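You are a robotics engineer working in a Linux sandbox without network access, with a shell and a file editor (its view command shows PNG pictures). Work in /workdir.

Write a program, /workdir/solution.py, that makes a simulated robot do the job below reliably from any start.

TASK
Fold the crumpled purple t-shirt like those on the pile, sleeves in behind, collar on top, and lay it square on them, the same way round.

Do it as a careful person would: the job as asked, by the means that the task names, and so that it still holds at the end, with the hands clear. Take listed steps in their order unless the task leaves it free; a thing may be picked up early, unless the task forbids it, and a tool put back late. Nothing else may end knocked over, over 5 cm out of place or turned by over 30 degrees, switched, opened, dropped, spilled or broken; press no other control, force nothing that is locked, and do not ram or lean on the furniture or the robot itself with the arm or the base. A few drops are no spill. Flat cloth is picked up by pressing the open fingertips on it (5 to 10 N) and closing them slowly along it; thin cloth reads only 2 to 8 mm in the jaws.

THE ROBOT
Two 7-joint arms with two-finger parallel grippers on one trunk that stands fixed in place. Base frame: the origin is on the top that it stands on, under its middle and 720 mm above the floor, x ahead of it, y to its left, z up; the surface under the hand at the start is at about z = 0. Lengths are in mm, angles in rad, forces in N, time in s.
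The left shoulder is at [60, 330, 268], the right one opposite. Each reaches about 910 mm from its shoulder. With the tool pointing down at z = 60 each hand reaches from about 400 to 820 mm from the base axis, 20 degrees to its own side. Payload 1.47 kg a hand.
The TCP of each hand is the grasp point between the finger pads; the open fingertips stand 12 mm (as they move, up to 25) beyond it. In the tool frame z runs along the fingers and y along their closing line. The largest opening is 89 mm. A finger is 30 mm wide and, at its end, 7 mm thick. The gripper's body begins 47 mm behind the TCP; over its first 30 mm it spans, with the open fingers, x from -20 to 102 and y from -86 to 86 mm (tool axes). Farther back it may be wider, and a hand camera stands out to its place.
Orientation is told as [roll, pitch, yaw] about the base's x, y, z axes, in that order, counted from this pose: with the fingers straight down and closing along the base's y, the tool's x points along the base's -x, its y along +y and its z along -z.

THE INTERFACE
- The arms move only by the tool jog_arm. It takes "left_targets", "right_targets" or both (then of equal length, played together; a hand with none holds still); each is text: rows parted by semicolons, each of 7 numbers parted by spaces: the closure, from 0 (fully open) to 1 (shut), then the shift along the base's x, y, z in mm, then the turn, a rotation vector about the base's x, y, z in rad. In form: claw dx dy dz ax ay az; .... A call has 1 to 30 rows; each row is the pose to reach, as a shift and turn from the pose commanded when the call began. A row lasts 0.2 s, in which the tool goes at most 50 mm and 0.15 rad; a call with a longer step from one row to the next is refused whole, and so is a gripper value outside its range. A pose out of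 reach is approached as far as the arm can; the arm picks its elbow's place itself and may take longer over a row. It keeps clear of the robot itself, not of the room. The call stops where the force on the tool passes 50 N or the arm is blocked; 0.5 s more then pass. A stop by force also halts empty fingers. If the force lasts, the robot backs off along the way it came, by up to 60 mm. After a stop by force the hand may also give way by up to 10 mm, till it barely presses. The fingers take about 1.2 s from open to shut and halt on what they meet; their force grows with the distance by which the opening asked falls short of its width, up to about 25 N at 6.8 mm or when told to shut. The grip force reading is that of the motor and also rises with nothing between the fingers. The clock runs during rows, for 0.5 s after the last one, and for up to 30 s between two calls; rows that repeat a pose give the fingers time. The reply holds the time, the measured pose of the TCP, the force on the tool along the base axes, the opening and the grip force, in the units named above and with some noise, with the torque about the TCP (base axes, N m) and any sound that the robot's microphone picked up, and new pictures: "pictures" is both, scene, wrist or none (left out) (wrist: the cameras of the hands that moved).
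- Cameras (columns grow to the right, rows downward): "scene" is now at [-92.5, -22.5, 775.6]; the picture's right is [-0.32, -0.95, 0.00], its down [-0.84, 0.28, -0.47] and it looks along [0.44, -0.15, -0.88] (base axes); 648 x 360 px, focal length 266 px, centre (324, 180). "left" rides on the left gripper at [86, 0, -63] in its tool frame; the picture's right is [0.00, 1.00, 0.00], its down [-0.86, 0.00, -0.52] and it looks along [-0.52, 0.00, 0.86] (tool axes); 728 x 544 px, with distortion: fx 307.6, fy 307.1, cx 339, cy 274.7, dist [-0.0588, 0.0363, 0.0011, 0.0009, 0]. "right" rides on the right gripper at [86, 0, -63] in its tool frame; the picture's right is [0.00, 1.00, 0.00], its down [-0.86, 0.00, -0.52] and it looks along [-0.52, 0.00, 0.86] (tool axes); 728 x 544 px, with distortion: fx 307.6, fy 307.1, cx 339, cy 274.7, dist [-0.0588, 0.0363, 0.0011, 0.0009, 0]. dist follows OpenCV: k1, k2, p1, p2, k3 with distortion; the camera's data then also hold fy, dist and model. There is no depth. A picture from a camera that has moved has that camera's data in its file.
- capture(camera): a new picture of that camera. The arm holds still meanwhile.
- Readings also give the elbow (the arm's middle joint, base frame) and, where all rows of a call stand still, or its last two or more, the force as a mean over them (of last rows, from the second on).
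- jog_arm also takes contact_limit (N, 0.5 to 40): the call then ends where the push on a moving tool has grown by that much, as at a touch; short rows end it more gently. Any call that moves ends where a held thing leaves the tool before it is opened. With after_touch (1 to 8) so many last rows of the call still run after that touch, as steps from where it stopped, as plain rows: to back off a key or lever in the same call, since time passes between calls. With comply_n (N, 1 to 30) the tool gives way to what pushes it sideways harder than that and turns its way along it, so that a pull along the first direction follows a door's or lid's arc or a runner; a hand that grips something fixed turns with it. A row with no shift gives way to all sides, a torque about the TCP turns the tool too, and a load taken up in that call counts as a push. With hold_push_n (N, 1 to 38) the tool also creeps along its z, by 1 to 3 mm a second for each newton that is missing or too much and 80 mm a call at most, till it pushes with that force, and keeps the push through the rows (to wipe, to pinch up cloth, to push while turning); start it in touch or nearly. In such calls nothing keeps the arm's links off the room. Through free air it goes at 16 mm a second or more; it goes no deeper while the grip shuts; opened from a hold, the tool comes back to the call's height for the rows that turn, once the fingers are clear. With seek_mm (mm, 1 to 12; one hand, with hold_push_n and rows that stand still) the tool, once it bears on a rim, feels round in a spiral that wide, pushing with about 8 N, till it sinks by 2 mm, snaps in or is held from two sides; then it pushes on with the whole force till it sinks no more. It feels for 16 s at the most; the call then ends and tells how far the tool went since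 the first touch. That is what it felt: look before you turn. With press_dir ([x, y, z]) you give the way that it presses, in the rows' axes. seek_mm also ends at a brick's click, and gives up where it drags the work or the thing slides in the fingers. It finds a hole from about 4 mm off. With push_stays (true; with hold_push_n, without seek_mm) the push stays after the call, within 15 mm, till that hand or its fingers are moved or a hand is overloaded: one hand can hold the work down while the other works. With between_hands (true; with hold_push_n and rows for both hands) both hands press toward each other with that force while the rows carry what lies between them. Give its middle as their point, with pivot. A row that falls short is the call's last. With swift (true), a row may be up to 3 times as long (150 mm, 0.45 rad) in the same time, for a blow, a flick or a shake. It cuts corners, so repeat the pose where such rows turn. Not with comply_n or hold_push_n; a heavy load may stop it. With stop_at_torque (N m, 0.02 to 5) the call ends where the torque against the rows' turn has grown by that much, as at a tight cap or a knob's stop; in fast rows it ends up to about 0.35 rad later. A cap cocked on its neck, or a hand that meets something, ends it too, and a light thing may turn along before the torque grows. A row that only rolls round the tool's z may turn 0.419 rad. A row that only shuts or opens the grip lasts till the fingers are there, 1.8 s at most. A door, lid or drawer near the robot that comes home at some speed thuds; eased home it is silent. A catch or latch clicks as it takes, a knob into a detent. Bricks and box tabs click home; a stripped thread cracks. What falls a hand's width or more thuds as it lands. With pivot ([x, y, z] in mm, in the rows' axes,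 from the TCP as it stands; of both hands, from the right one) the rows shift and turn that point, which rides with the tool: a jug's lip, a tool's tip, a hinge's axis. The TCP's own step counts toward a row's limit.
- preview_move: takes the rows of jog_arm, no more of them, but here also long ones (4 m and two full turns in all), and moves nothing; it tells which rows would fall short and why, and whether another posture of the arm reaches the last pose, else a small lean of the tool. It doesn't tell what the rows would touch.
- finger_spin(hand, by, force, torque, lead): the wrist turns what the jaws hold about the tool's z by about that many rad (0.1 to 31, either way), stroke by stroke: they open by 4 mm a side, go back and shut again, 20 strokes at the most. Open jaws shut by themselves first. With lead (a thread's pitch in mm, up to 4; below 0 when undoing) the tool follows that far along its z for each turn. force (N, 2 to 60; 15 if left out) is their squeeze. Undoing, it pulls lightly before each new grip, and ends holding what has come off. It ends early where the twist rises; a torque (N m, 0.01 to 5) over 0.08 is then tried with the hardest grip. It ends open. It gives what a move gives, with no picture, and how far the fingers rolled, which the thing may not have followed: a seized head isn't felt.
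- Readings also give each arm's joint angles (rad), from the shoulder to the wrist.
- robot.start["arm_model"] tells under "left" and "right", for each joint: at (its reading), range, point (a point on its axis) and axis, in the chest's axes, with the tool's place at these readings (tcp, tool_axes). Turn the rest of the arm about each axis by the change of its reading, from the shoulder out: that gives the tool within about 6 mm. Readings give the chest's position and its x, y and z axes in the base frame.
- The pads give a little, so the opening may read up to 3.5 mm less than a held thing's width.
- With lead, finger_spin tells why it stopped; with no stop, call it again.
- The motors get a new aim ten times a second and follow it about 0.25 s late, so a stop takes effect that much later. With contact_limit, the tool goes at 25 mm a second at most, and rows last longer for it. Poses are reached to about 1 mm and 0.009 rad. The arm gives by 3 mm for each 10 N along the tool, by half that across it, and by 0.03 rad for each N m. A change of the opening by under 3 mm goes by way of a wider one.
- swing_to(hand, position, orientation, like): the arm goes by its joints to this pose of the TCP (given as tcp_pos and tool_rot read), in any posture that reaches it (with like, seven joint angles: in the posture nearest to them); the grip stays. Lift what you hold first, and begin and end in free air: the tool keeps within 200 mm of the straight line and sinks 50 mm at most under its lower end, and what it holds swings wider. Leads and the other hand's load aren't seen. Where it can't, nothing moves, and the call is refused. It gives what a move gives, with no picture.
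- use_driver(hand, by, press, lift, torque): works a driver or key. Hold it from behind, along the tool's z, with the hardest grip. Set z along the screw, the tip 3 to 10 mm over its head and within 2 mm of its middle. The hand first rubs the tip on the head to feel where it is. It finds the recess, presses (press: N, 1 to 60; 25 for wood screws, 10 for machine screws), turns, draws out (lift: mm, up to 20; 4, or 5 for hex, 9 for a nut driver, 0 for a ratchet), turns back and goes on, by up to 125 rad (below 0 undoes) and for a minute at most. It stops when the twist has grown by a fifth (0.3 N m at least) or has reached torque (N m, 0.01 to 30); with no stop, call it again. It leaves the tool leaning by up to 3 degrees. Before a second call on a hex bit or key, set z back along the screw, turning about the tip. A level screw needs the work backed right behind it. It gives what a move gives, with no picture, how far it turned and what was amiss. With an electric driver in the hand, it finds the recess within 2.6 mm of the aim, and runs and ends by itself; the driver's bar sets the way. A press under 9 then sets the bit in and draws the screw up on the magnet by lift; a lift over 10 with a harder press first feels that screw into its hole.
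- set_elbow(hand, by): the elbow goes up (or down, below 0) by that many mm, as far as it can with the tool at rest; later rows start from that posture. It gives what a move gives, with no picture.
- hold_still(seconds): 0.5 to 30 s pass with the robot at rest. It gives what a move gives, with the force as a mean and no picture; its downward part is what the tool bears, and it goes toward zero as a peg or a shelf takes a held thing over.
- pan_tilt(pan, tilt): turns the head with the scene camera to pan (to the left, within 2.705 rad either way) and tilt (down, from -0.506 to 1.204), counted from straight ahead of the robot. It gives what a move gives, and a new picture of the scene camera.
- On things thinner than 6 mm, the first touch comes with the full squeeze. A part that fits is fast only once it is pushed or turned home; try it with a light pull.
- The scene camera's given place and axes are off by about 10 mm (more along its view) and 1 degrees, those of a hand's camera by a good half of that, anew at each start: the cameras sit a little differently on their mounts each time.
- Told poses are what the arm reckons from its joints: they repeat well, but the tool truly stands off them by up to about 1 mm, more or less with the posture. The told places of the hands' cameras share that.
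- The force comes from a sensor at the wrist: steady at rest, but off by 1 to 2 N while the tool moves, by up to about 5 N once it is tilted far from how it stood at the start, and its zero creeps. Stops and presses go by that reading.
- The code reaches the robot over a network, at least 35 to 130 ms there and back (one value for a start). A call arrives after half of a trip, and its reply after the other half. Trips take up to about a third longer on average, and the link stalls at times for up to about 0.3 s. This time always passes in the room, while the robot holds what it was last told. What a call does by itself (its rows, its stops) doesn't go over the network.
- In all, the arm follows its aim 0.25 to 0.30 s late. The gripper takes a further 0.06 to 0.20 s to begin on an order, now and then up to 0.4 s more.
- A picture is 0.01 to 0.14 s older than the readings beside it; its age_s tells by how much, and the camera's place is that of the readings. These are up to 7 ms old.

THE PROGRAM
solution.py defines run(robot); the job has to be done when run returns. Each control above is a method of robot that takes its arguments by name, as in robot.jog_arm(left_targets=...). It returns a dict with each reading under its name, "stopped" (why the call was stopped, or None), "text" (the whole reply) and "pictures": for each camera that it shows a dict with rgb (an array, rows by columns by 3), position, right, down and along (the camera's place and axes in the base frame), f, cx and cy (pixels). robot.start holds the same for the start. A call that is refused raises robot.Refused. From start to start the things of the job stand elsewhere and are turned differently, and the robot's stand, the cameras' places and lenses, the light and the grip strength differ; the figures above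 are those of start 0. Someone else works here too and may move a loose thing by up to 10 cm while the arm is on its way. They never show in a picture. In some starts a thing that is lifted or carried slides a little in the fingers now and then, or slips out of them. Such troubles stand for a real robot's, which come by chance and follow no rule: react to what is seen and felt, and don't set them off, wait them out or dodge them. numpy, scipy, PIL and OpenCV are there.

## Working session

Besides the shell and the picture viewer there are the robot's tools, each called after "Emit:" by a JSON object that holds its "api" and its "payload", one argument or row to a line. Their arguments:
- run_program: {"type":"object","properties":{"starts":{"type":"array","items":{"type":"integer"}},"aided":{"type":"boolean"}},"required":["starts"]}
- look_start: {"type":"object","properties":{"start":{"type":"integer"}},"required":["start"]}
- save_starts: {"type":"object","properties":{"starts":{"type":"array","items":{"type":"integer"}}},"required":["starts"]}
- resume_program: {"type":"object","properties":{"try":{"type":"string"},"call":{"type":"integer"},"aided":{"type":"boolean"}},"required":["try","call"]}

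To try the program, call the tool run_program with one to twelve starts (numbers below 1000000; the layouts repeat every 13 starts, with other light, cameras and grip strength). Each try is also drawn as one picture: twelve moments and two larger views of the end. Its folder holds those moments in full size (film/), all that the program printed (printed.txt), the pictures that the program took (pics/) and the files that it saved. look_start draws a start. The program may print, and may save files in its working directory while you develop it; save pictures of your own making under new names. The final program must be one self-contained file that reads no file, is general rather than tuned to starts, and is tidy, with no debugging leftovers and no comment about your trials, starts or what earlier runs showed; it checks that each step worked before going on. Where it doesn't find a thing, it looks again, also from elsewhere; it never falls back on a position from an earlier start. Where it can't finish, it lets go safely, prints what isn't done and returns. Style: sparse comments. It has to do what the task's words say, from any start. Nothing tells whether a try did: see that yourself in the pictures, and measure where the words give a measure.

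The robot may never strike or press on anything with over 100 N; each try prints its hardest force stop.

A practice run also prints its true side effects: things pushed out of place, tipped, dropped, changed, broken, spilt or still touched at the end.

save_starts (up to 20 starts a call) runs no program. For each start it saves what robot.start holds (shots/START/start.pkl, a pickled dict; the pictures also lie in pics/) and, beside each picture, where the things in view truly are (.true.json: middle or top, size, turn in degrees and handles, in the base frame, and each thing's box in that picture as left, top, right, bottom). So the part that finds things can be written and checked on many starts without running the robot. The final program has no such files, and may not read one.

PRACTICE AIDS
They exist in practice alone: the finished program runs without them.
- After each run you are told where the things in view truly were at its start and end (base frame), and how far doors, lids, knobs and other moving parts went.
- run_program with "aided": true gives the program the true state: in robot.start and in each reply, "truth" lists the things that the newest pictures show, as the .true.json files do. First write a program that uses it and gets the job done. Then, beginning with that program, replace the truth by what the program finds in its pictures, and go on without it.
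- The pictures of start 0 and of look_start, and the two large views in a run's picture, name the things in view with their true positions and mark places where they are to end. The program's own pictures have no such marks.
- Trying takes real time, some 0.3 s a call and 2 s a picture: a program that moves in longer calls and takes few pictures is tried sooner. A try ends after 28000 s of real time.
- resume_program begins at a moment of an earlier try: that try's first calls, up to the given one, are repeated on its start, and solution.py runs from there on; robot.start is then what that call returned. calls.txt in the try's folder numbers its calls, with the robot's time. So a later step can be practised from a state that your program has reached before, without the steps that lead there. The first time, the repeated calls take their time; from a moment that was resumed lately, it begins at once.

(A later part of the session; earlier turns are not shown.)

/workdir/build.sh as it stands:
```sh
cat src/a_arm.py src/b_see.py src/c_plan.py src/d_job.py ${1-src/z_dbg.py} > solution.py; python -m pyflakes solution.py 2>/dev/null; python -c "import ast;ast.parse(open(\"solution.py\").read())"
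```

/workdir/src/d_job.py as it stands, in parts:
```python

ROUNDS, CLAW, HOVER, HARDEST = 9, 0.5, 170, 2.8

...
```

View /workdir/v/c.png

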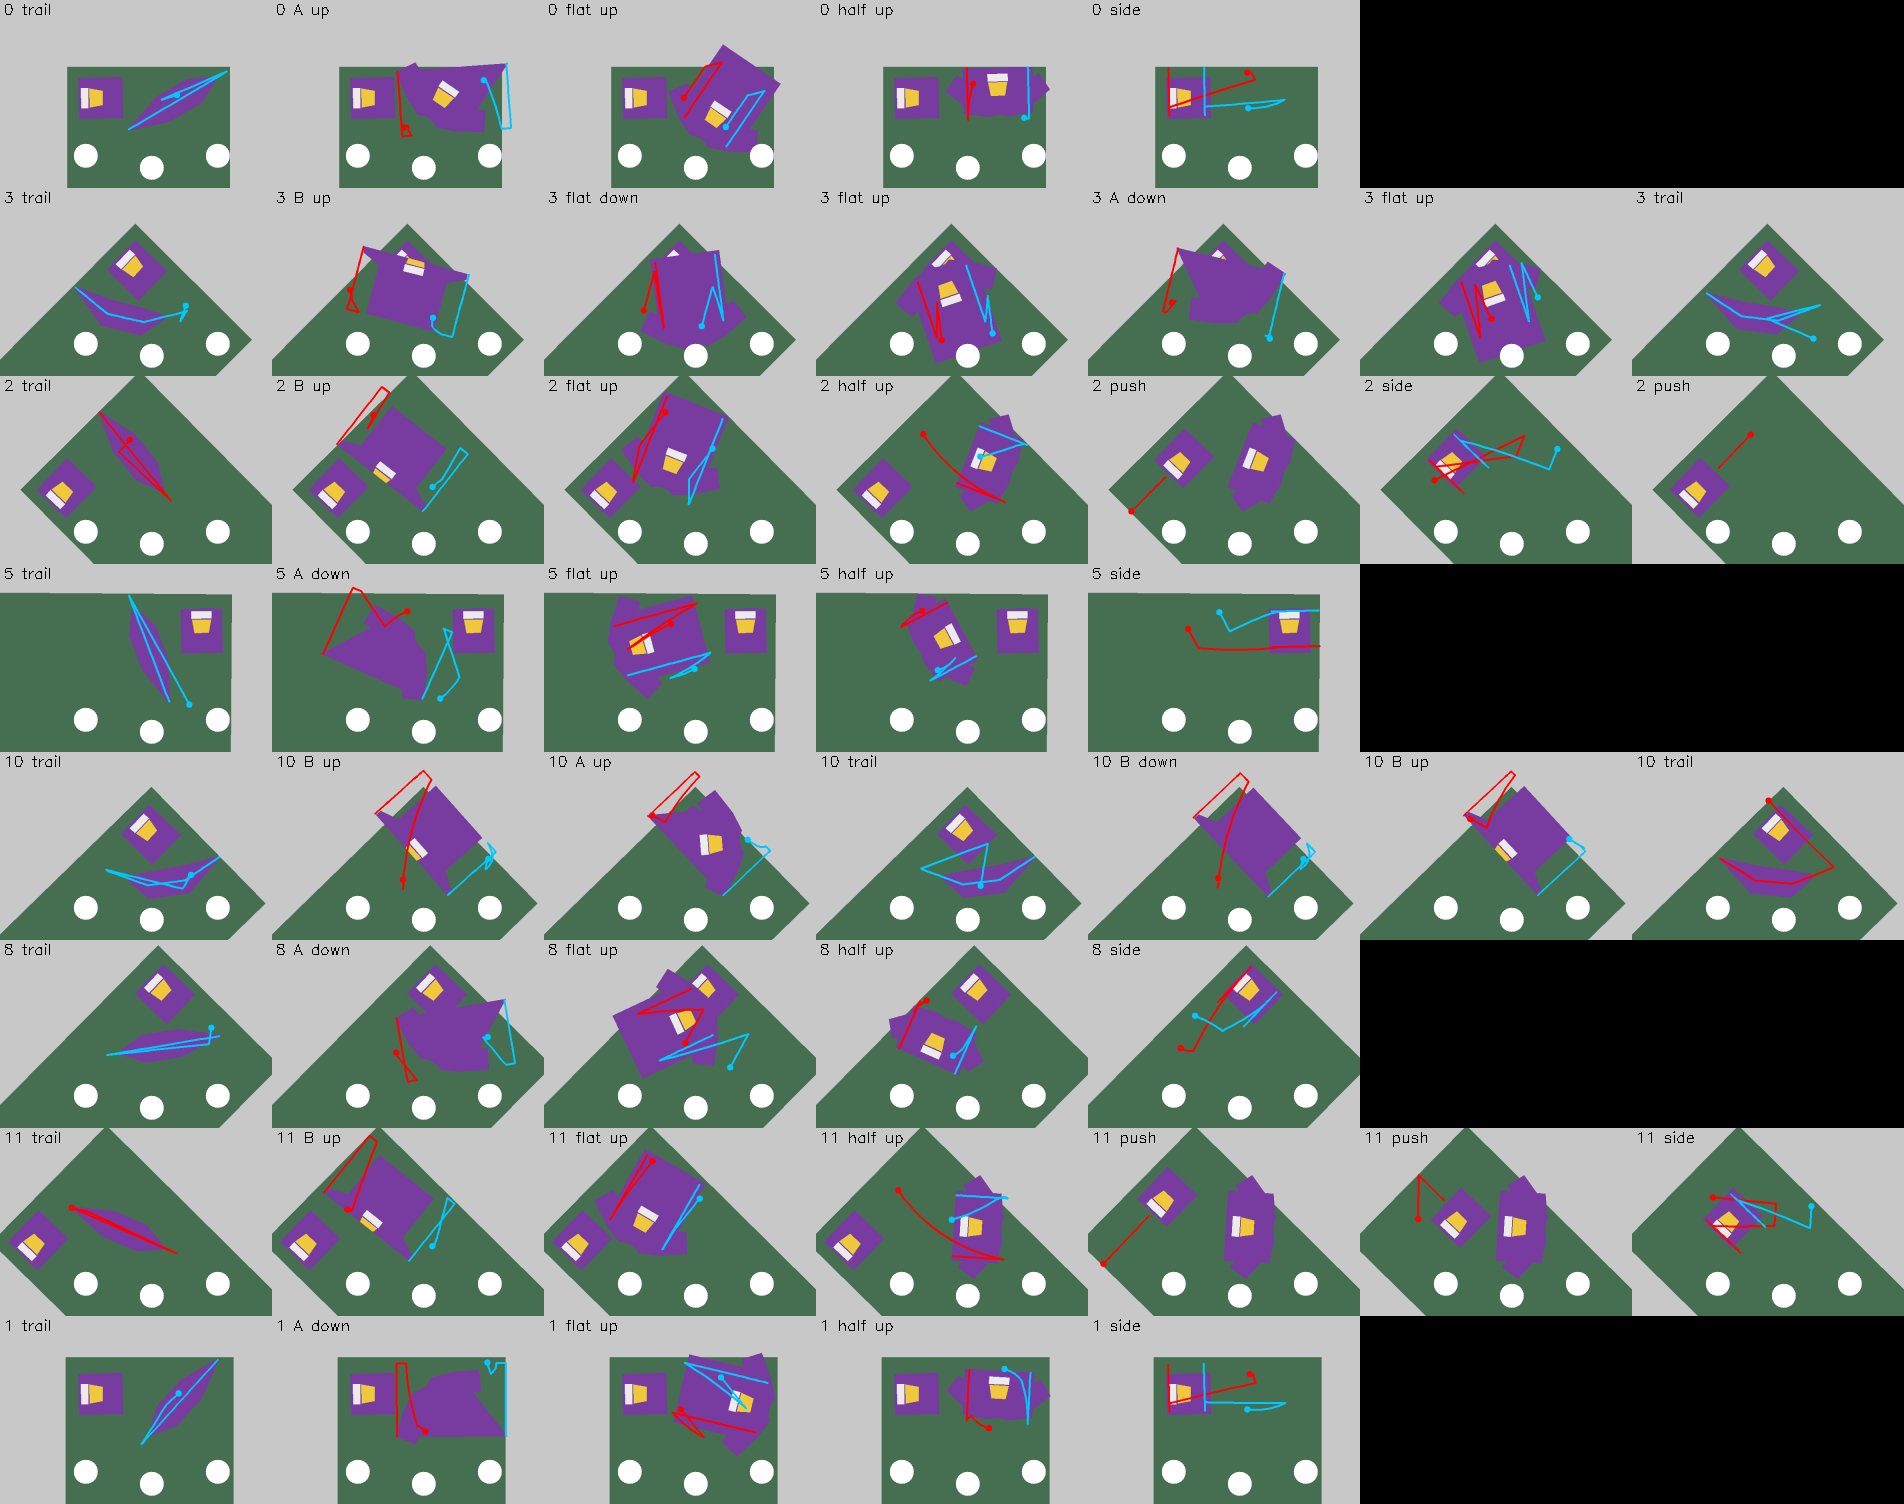

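```bash
cd /workdir && sed -i 's/^ROUNDS, CLAW, HOVER, HARDEST = 9/ROUNDS, CLAW, HOVER, HARDEST = 8/' src/d_job.py && sh build.sh
```

```text
(no output)
```

Emit:
{"api": "run_program", "payload": {
  "starts": [0,1,2,4,5,7,8,9,11,12],
  "aided": true
}}

```text
start 0: the program ran to its end; ended at 274 s after 122 calls; force stops 0; side effects: merch tee on the floor; picture: runs/016_start0/film.png
truly, at the start (base frame, mm): purple t-shirt middle [333.0, -56.0, 24.0], its own corners (two of the hem, then the upper outer ends) [[333.0, 13.0, 1.0], [332.0, -13.0, 2.0], [282.0, -81.0, 1.0], [453.0, 0.0, 1.0]], the middle of its top edge [374.0, -110.0, 2.0], 20% lying open; folded purple t-shirt middle [349.0, 256.0, 31.0], turned -179.0 degrees; folded purple t-shirt middle [352.0, 258.0, 10.0], turned 179.0 degrees
truly, at the end (base frame, mm): purple t-shirt middle [545.0, -133.0, -702.0], its own corners (two of the hem, then the upper outer ends) [[619.0, 58.0, -718.0], [653.0, -247.0, -709.0], [508.0, -333.0, -719.0], [524.0, 30.0, -719.0]], the middle of its top edge [524.0, -128.0, -709.0], 30% lying open; folded purple t-shirt middle [349.0, 256.0, 31.0], turned -179.0 degrees; folded purple t-shirt middle [352.0, 258.0, 10.0], turned 179.0 degrees
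solution.py:399: RuntimeWarning: overflow encountered in multiply
  return RES * (inside - outside)

start 1: the program ran to its end; ended at 252 s after 114 calls; force stops 0; side effects: none; picture: runs/016_start1/film.png
truly, at the start (base frame, mm): purple t-shirt middle [394.0, -85.0, 24.0], its own corners (two of the hem, then the upper outer ends) [[364.0, -22.0, 1.0], [374.0, -46.0, 2.0], [359.0, -129.0, 1.0], [477.0, 18.0, 1.0]], the middle of its top edge [454.0, -115.0, 2.0], 20% lying open; folded purple t-shirt middle [449.0, 256.0, 31.0], turned -179.0 degrees; folded purple t-shirt middle [452.0, 259.0, 10.0], turned 179.0 degrees
truly, at the end (base frame, mm): purple t-shirt middle [444.0, 266.0, 55.0], its own corners (two of the hem, then the upper outer ends) [[467.0, 165.0, 43.0], [407.0, 184.0, 56.0], [461.0, 210.0, 57.0], [435.0, 261.0, 42.0]], the middle of its top edge [462.0, 140.0, 43.0], 29% lying open; folded purple t-shirt middle [449.0, 256.0, 31.0], turned -179.0 degrees; folded purple t-shirt middle [452.0, 259.0, 10.0], turned 179.0 degrees

start 2: the program ran to its end; ended at 338 s after 135 calls; force stops 0; side effects: none; picture: runs/016_start2/film.png
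truly, at the start (base frame, mm): purple t-shirt middle [458.0, 153.0, 24.0], its own corners (two of the hem, then the upper outer ends) [[424.0, 213.0, 1.0], [436.0, 191.0, 2.0], [426.0, 107.0, 1.0], [534.0, 262.0, 1.0]], the middle of its top edge [520.0, 127.0, 2.0], 21% lying open; folded purple t-shirt middle [278.0, 427.0, 31.0], turned -134.0 degrees; folded purple t-shirt middle [279.0, 432.0, 10.0], turned -136.0 degrees
truly, at the end (base frame, mm): purple t-shirt middle [280.0, 435.0, 54.0], its own corners (two of the hem, then the upper outer ends) [[364.0, 403.0, 50.0], [335.0, 370.0, 43.0], [307.0, 419.0, 42.0], [280.0, 387.0, 54.0]], the middle of its top edge [374.0, 349.0, 45.0], 29% lying open; folded purple t-shirt middle [280.0, 423.0, 31.0], turned -133.0 degrees; folded purple t-shirt middle [286.0, 420.0, 10.0], turned -135.0 degrees

start 4: the program ran to its end; ended at 393 s after 165 calls; force stops 0; side effects: none; picture: runs/016_start4/film.png
truly, at the start (base frame, mm): purple t-shirt middle [455.0, -39.0, 24.0], its own corners (two of the hem, then the upper outer ends) [[462.0, 30.0, 1.0], [459.0, 4.0, 2.0], [402.0, -58.0, 1.0], [580.0, 5.0, 1.0]], the middle of its top edge [490.0, -96.0, 2.0], 20% lying open; folded purple t-shirt middle [549.0, 256.0, 31.0], turned -179.0 degrees; folded purple t-shirt middle [552.0, 259.0, 10.0], turned 179.0 degrees
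truly, at the end (base frame, mm): purple t-shirt middle [371.0, -87.0, 8.0], its own corners (two of the hem, then the upper outer ends) [[432.0, 88.0, 6.0], [590.0, -83.0, 2.0], [374.0, -343.0, 10.0], [379.0, 119.0, 19.0]], the middle of its top edge [448.0, -156.0, 7.0], 55% lying open; folded purple t-shirt middle [549.0, 256.0, 31.0], turned -179.0 degrees; folded purple t-shirt middle [552.0, 259.0, 10.0], turned 179.0 degrees

start 5: the program ran to its end; ended at 409 s after 177 calls; force stops 0; side effects: none; picture: runs/016_start5/film.png
truly, at the start (base frame, mm): purple t-shirt middle [198.0, -144.0, 24.0], its own corners (two of the hem, then the upper outer ends) [[266.0, -131.0, 1.0], [240.0, -135.0, 2.0], [164.0, -99.0, 1.0], [276.0, -250.0, 1.0]], the middle of its top edge [153.0, -194.0, 2.0], 21% lying open; folded purple t-shirt middle [505.0, -249.0, 31.0], turned 91.0 degrees; folded purple t-shirt middle [508.0, -253.0, 10.0], turned 89.0 degrees
truly, at the end (base frame, mm): purple t-shirt middle [516.0, -245.0, 55.0], its own corners (two of the hem, then the upper outer ends) [[415.0, -261.0, 43.0], [410.0, -199.0, 43.0], [471.0, -269.0, 53.0], [508.0, -254.0, 42.0]], the middle of its top edge [394.0, -259.0, 45.0], 28% lying open; folded purple t-shirt middle [505.0, -249.0, 31.0], turned 91.0 degrees; folded purple t-shirt middle [508.0, -253.0, 10.0], turned 89.0 degrees

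start 7: the program ran to its end; ended at 385 s after 160 calls; force stops 0; side effects: none; picture: runs/016_start7/film.png
truly, at the start (base frame, mm): purple t-shirt middle [484.0, 322.0, 24.0], its own corners (two of the hem, then the upper outer ends) [[421.0, 351.0, 1.0], [444.0, 339.0, 2.0], [485.0, 265.0, 1.0], [483.0, 454.0, 1.0]], the middle of its top edge [550.0, 337.0, 2.0], 21% lying open; folded purple t-shirt middle [278.0, 569.0, 31.0], turned -134.0 degrees
truly, at the end (base frame, mm): purple t-shirt middle [531.0, 206.0, 5.0], its own corners (two of the hem, then the upper outer ends) [[440.0, 493.0, 19.0], [245.0, 224.0, 2.0], [469.0, -63.0, 13.0], [717.0, 332.0, 15.0]], the middle of its top edge [695.0, 80.0, 2.0], 90% lying open; folded purple t-shirt middle [278.0, 569.0, 31.0], turned -134.0 degrees; folded purple t-shirt middle [279.0, 573.0, 10.0], turned -136.0 degrees

start 8: the program ran to its end; ended at 392 s after 160 calls; force stops 0; side effects: none; picture: runs/016_start8/film.png
truly, at the start (base frame, mm): purple t-shirt middle [308.0, -290.0, 24.0], its own corners (two of the hem, then the upper outer ends) [[345.0, -232.0, 1.0], [330.0, -253.0, 2.0], [252.0, -284.0, 1.0], [439.0, -306.0, 1.0]], the middle of its top edge [314.0, -357.0, 2.0], 20% lying open; folded purple t-shirt middle [569.0, -66.0, 31.0], turned 136.0 degrees; folded purple t-shirt middle [573.0, -67.0, 10.0], turned 134.0 degrees
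truly, at the end (base frame, mm): purple t-shirt middle [582.0, -60.0, 54.0], its own corners (two of the hem, then the upper outer ends) [[534.0, -140.0, 44.0], [484.0, -97.0, 43.0], [573.0, -88.0, 42.0], [544.0, -55.0, 57.0]], the middle of its top edge [488.0, -149.0, 43.0], 30% lying open

start 9: the program ran to its end; ended at 411 s after 192 calls; force stops 0; side effects: none; picture: runs/016_start9/film.png
truly, at the start (base frame, mm): purple t-shirt middle [494.0, 196.0, 24.0], its own corners (two of the hem, then the upper outer ends) [[428.0, 216.0, 1.0], [452.0, 207.0, 2.0], [504.0, 140.0, 1.0], [474.0, 327.0, 1.0]], the middle of its top edge [557.0, 220.0, 2.0], 21% lying open; folded purple t-shirt middle [349.0, 498.0, 31.0], turned -134.0 degrees; folded purple t-shirt middle [349.0, 503.0, 10.0], turned -136.0 degrees
truly, at the end (base frame, mm): purple t-shirt middle [342.0, 512.0, 54.0], its own corners (two of the hem, then the upper outer ends) [[435.0, 472.0, 43.0], [367.0, 439.0, 48.0], [372.0, 524.0, 42.0], [362.0, 460.0, 57.0]], the middle of its top edge [414.0, 400.0, 43.0], 30% lying open; folded purple t-shirt middle [351.0, 495.0, 31.0], turned -137.0 degrees; folded purple t-shirt middle [350.0, 487.0, 10.0], turned -140.0 degrees

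start 11: the program ran to its end; ended at 359 s after 157 calls; force stops 0; side effects: none; picture: runs/016_start11/film.png
truly, at the start (base frame, mm): purple t-shirt middle [425.0, 311.0, 24.0], its own corners (two of the hem, then the upper outer ends) [[370.0, 353.0, 1.0], [390.0, 337.0, 2.0], [414.0, 256.0, 1.0], [452.0, 441.0, 1.0]], the middle of its top edge [492.0, 312.0, 2.0], 21% lying open; folded purple t-shirt middle [278.0, 569.0, 31.0], turned -134.0 degrees; folded purple t-shirt middle [279.0, 573.0, 10.0], turned -136.0 degrees
truly, at the end (base frame, mm): purple t-shirt middle [375.0, 212.0, 13.0], its own corners (two of the hem, then the upper outer ends) [[449.0, 232.0, 36.0], [309.0, -64.0, 10.0], [356.0, 205.0, 5.0], [430.0, 463.0, 13.0]], the middle of its top edge [383.0, 272.0, 2.0], 37% lying open; folded purple t-shirt middle [278.0, 569.0, 31.0], turned -134.0 degrees; folded purple t-shirt middle [279.0, 573.0, 10.0], turned -136.0 degrees

start 12: the program ran to its end; ended at 456 s after 198 calls; force stops 0; side effects: none; picture: runs/016_start12/film.png
truly, at the start (base frame, mm): purple t-shirt middle [249.0, -276.0, 24.0], its own corners (two of the hem, then the upper outer ends) [[307.0, -238.0, 1.0], [285.0, -251.0, 2.0], [200.0, -247.0, 1.0], [362.0, -344.0, 1.0]], the middle of its top edge [227.0, -339.0, 2.0], 21% lying open; folded purple t-shirt middle [555.0, -299.0, 31.0], turned 91.0 degrees; folded purple t-shirt middle [558.0, -303.0, 10.0], turned 89.0 degrees
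truly, at the end (base frame, mm): purple t-shirt middle [580.0, -290.0, 53.0], its own corners (two of the hem, then the upper outer ends) [[475.0, -359.0, 43.0], [501.0, -291.0, 46.0], [548.0, -320.0, 42.0], [554.0, -262.0, 56.0]], the middle of its top edge [455.0, -299.0, 48.0], 29% lying open; folded purple t-shirt middle [567.0, -290.0, 31.0], turned 93.0 degrees; folded purple t-shirt middle [568.0, -287.0, 10.0], turned 91.0 degrees
```

```bash
cd /workdir; cat > lg.sh <<'E'
# lg.sh run starts...
r=$1; shift
for k in "$@"; do echo "== $k"; grep -v '^#\|truth\|taken\|^why\|mount\|^ \[\|^cpu\|None$\|^side\|^dock\|   >>' runs/${r}_start$k/log.txt | sed 's/np.float[0-9]*//g; s/search \([0-9.]*\) .*/S\1/; s/VIEW find_shirt [0-9.]* /\nV /; s/DID \([a-z_]*\) .*/\U\1/; s/\([0-9]\.[0-9][0-9]\)[0-9]*/\1/g; s/find_//' | tr '\n' '|' | sed 's/||/\n/g' | cut -c1-330; echo; done
E
sh lg.sh 016 0 1 2 4 5 7 8 9 11 12; python rounds.py v/a.png 016 0,1,2,4,5; python rounds.py v/b.png 016 7,8,9,11,12
```

```text
== 0
|V 52.5 1|S0.67|S0.19|TRAIL
V 88.8 1|S1.75|SPREAD
V 130.4 1|face 0.00 [0. 0.] False|hem [ 686. -133.] 1|S1.72|FLATTEN
V 189.4 3|half -480.17 -21.79 0.85 -152.65 176.29 -183.74 247.28|face 0.00 [0. 0.] False|face 0.84 [-173.15  179.83] True|S0.87|FOLD_HALF
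V 221.4 1|half -262.21 8.33 3.14 -175.33 181.22 -220.80 243.96|face 0.15 [-172.64  111.61] False|face 0.00 [0. 0.] False|S1.56|SPREAD|the shirt was not found|the shirt was not found|the shirt was not found|Not done: the shirt is not folded|

== 1
|V 48.7 1|S0.33|S0.12|TRAIL
V 83.0 1|face 0.02 [ -5.76 198.88] False|S0.59|SPREAD
V 123.4 1|hem [  59. -153.] 178|S0.68|FLATTEN
V 168.8 2|half -454.55 -36.85 1.49 -184.76 181.31 -219.86 253.78|face 0.90 [-165.15  183.67] True|S0.27|FOLD_HALF
V 203.3 1|half -257.65 2.58 1.25 -169.01 190.99 -255.97 224.01|FOLD_SIDES|inspect [-111.43 -134.04] [116.61 128.58] [(array([ -5.41, -15.95]), (0.09))]|

== 2
|V 51.1 1|S0.12|S0.63|TRAIL
V 90.6 1|half -209.37 -25.63 3.46 -265.31 207.00 -265.31 259.14|face 0.06 [0. 0.] False|S0.47|SPREAD
V 138.7 1|hem [196. 270.] 144|S0.63|FLATTEN
V 195.8 2|half -493.32 -8.22 1.04 -177.21 166.78 -210.57 217.18|face 0.79 [-174.72  167.54] True|S0.28|FOLD_HALF
V 234.0 1|half -254.38 0.98 2.39 -178.57 175.18 -216.81 213.43|FOLD_SIDES|inspect [-120.01 -133.78] [104.09 130.47] [(array([-3.61, -9.42]), (0.07))]|the pile was not found|

== 4
|V 47.9 1|S0.23|S0.18|TRAIL
V 85.7 1|S0.46|SPREAD
V 123.0 1|hem [ 145. -136.] -176|S2.20|FLATTEN
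V 170.9 2|shoulders [ 214. -205.] -166|S0.63|FLATTEN
V 222.0 3|half -478.94 3.86 16.82 -188.74 130.56 -208.96 265.09|face 0.78 [-173.5   172.31] True|S0.32|FOLD_HALF
V 262.3 1|half -273.16 3.87 2.59 -175.39 183.07 -265.36 221.62|face 0.19 [-175.5  182. ] False|shoulders [ 418. -199.] -76|S1.02|FLATTEN
V 312.4 3|half -479.58 -19.36 5.38 -164.02 183.45 -214.97 223.61|face 0.83 [-164.92  188.34] True|S0.32|FOLD_HALF
V 353.0 1|half -266.25 9.84 1.84 -171.25 191.78 -201.36 219.94|face 0.16 [-164.13  190.56] False|S0.56|SPREAD|Not done: the shirt is not folded|

== 5
|V 50.9 1|S0.22|S0.50|TRAIL
V 90.1 1|S0.64|SPREAD
V 131.4 2|half -302.11 47.11 13.55 -203.50 349.51 -205.96 361.55|face 0.46 [-106.49  173.19] False|shoulders [293. 112.] -144|S0.38|FLATTEN
V 184.2 3|half -468.26 -0.98 5.43 -155.28 127.01 -221.20 246.47|face 0.59 [-162.9   203.96] True|S0.53|FOLD_HALF
V 224.8 1|half -262.04 3.32 2.18 -170.26 180.45 -232.80 225.10|face 0.15 [-169.12   64.43] False|S0.18|SPREAD
V 267.3 2|hem [692. 228.] -4|S0.23|FLATTEN
V 320.4 3|half -442.32 1.78 1.18 -230.10 113.24 -243.82 233.16|face 0.04 [0. 0.] False|face 0.68 [-170.91  168.2 ] True|S0.54|FOLD_HALF
V 358.4 1|half -252.10 1.10 1.15 -173.95 190.67 -216.37 230.21|FOLD_SIDES|inspect [-108.75 -148.39] [113.68 122.39] [(array([ -4.12, -23.47]), (0.04))]|

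== 7
|V 49.4 1|S0.06|TRAIL
V 89.5 1|half -200.57 -23.47 2.78 -269.24 197.08 -269.24 252.99|S0.32|SPREAD
V 132.0 1|hem [223. 382.] 141|S0.39|FLATTEN
V 182.1 3|half -490.40 -2.22 1.01 -174.20 171.39 -269.76 265.42|face 0.02 [0. 0.] True|face 0.91 [-172.41  174.89] True|S2.10|FOLD_HALF
V 222.9 1|half -261.21 1.81 4.84 -179.62 179.73 -222.08 219.24|face 0.15 [-92.63  79.9 ] False|S2.41|SPREAD
V 267.7 1|half -175.95 143.29 1.35 -259.29 209.38 -259.29 251.09|S0.11|S0.24|TRAIL
V 304.1 1|face 0.0 [0. 0.] False|S0.26|SPREAD
V 346.7 1|shoulders [406.  36.] -69|S0.32|FLATTEN|Not done: the shirt is not folded|

== 8
|V 45.5 1|S0.63|S0.18|TRAIL
V 88.4 1|S2.62|SPREAD
V 129.6 1|half -257.31 2.49 35.55 -176.71 196.57 -195.15 261.31|face 0.47 [  0.   171.98] True|shoulders [ 291. -294.] -131|S1.58|FLATTEN
V 177.5 2|half -264.04 7.16 57.19 -182.28 174.29 -210.12 230.37|face 0.34 [-157.54  162.79] True|S1.41|FOLD_HALF
V 219.7 1|half -259.33 6.88 4.31 -171.85 183.10 -218.51 211.55|face 0.17 [  0.   176.67] False|S2.42|SPREAD
V 262.2 1|hem [ 691. -105.] 2|S3.71|FLATTEN
V 306.3 2|half -273.15 -9.13 51.37 -176.61 158.60 -219.60 251.52|face 0.41 [-173.61  160.33] True|S1.37|FOLD_HALF
V 340.9 1|half -255.77 2.15 2.90 -173.36 173.76 -228.86 214.00|FOLD_SIDES|inspect [-114.59 -136.76] [111.36 120.49] [(array([  2.36, -15.77]), (0.04))]|

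== 9
|V 48.6 1|S0.11|S0.78|TRAIL
V 84.8 1|half -221.82 -2.17 2.00 -259.01 230.92 -259.01 253.84|face 0.19 [  0.   200.68] False|shoulders [487. 120.] -30|S0.17|FLATTEN
V 166.7 2|half -482.66 -6.96 4.39 -169.26 175.64 -255.89 214.01|face 0.89 [-163.54  181.14] True|S1.44|FOLD_HALF
V 205.1 1|half -267.30 -0.97 2.18 -173.57 181.96 -211.06 218.83|face 0.16 [-168.58  112.33] False|S0.78|SPREAD
V 247.3 2|half -474.11 -58.88 3.60 -165.14 172.04 -237.31 232.40|face 0.00 [0. 0.] False|face 0.90 [-172.15  178.71] True|S1.47|FOLD_HALF
V 283.6 1|half -255.25 4.03 2.04 -181.53 181.98 -219.17 221.54|FOLD_SIDES|inspect [-119.19 -134.41] [115.28 128.  ] [(array([  0.7 , -16.76]), (-0.05))]|the pile was not found|the pile was not found|

== 11
|V 42.1 1|S0.10|TRAIL
V 78.9 1|half -207.44 4.08 2.90 -265.61 197.99 -266.30 253.82|face 0.02 [0. 0.] False|shoulders [450. 158.] -21|S1.03|FLATTEN
V 117.2 1|half -479.83 -10.66 1.99 -169.53 174.06 -202.76 213.58|face 0.90 [-167.13  178.47] True|S2.38|FOLD_HALF
V 151.1 1|half -265.34 -0.15 4.84 -177.65 176.35 -231.55 220.54|face 0.18 [-169.17   92.64] False|S3.74|SPREAD
V 192.4 1|hem [198. 368.] 145|S0.42|FLATTEN
V 244.2 3|half -488.81 -2.44 1.50 -174.67 171.25 -265.70 232.60|face 0.02 [0. 0.] True|face 0.89 [-168.54  177.27] True|S2.41|FOLD_HALF
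V 288.8 1|half -262.27 0.37 4.90 -173.64 181.68 -213.57 226.52|face 0.15 [-86.1  127.67] False|S2.13|SPREAD
V 325.9 1|half -182.65 126.19 1.43 -234.25 211.73 -234.25 242.09|S0.09|S0.29|TRAIL|Not done: the shirt is not folded|

== 12
|V 49.0 1|S0.50|S0.57|TRAIL
V 101.2 1|S0.82|SPREAD
V 140.5 1|shoulders [400.  34.] -73|S0.29|FLATTEN
V 194.3 3|half -471.33 10.77 2.26 -138.26 162.99 -217.09 253.63|face 0.45 [-151.75  162.25] True|S0.71|FOLD_HALF
V 238.3 1|half -265.72 7.12 2.25 -163.06 169.37 -224.39 217.82|face 0.15 [-162.27  139.1 ] False|S0.17|SPREAD
V 277.8 2|hem [704. 279.] 7|S0.43|FLATTEN
V 331.4 3|half -460.52 -7.08 0.75 -161.20 186.62 -256.41 229.03|face 0.86 [-164.19  180.48] True|S0.79|FOLD_HALF
V 374.0 1|half -255.61 -0.98 1.39 -167.65 196.81 -225.00 257.51|FOLD_SIDES|inspect [-111.65 -141.6 ] [111.29 122.44] [(array([  1.85, -20.5 ]), (0.05))]|the pile was not found|

31
38
```

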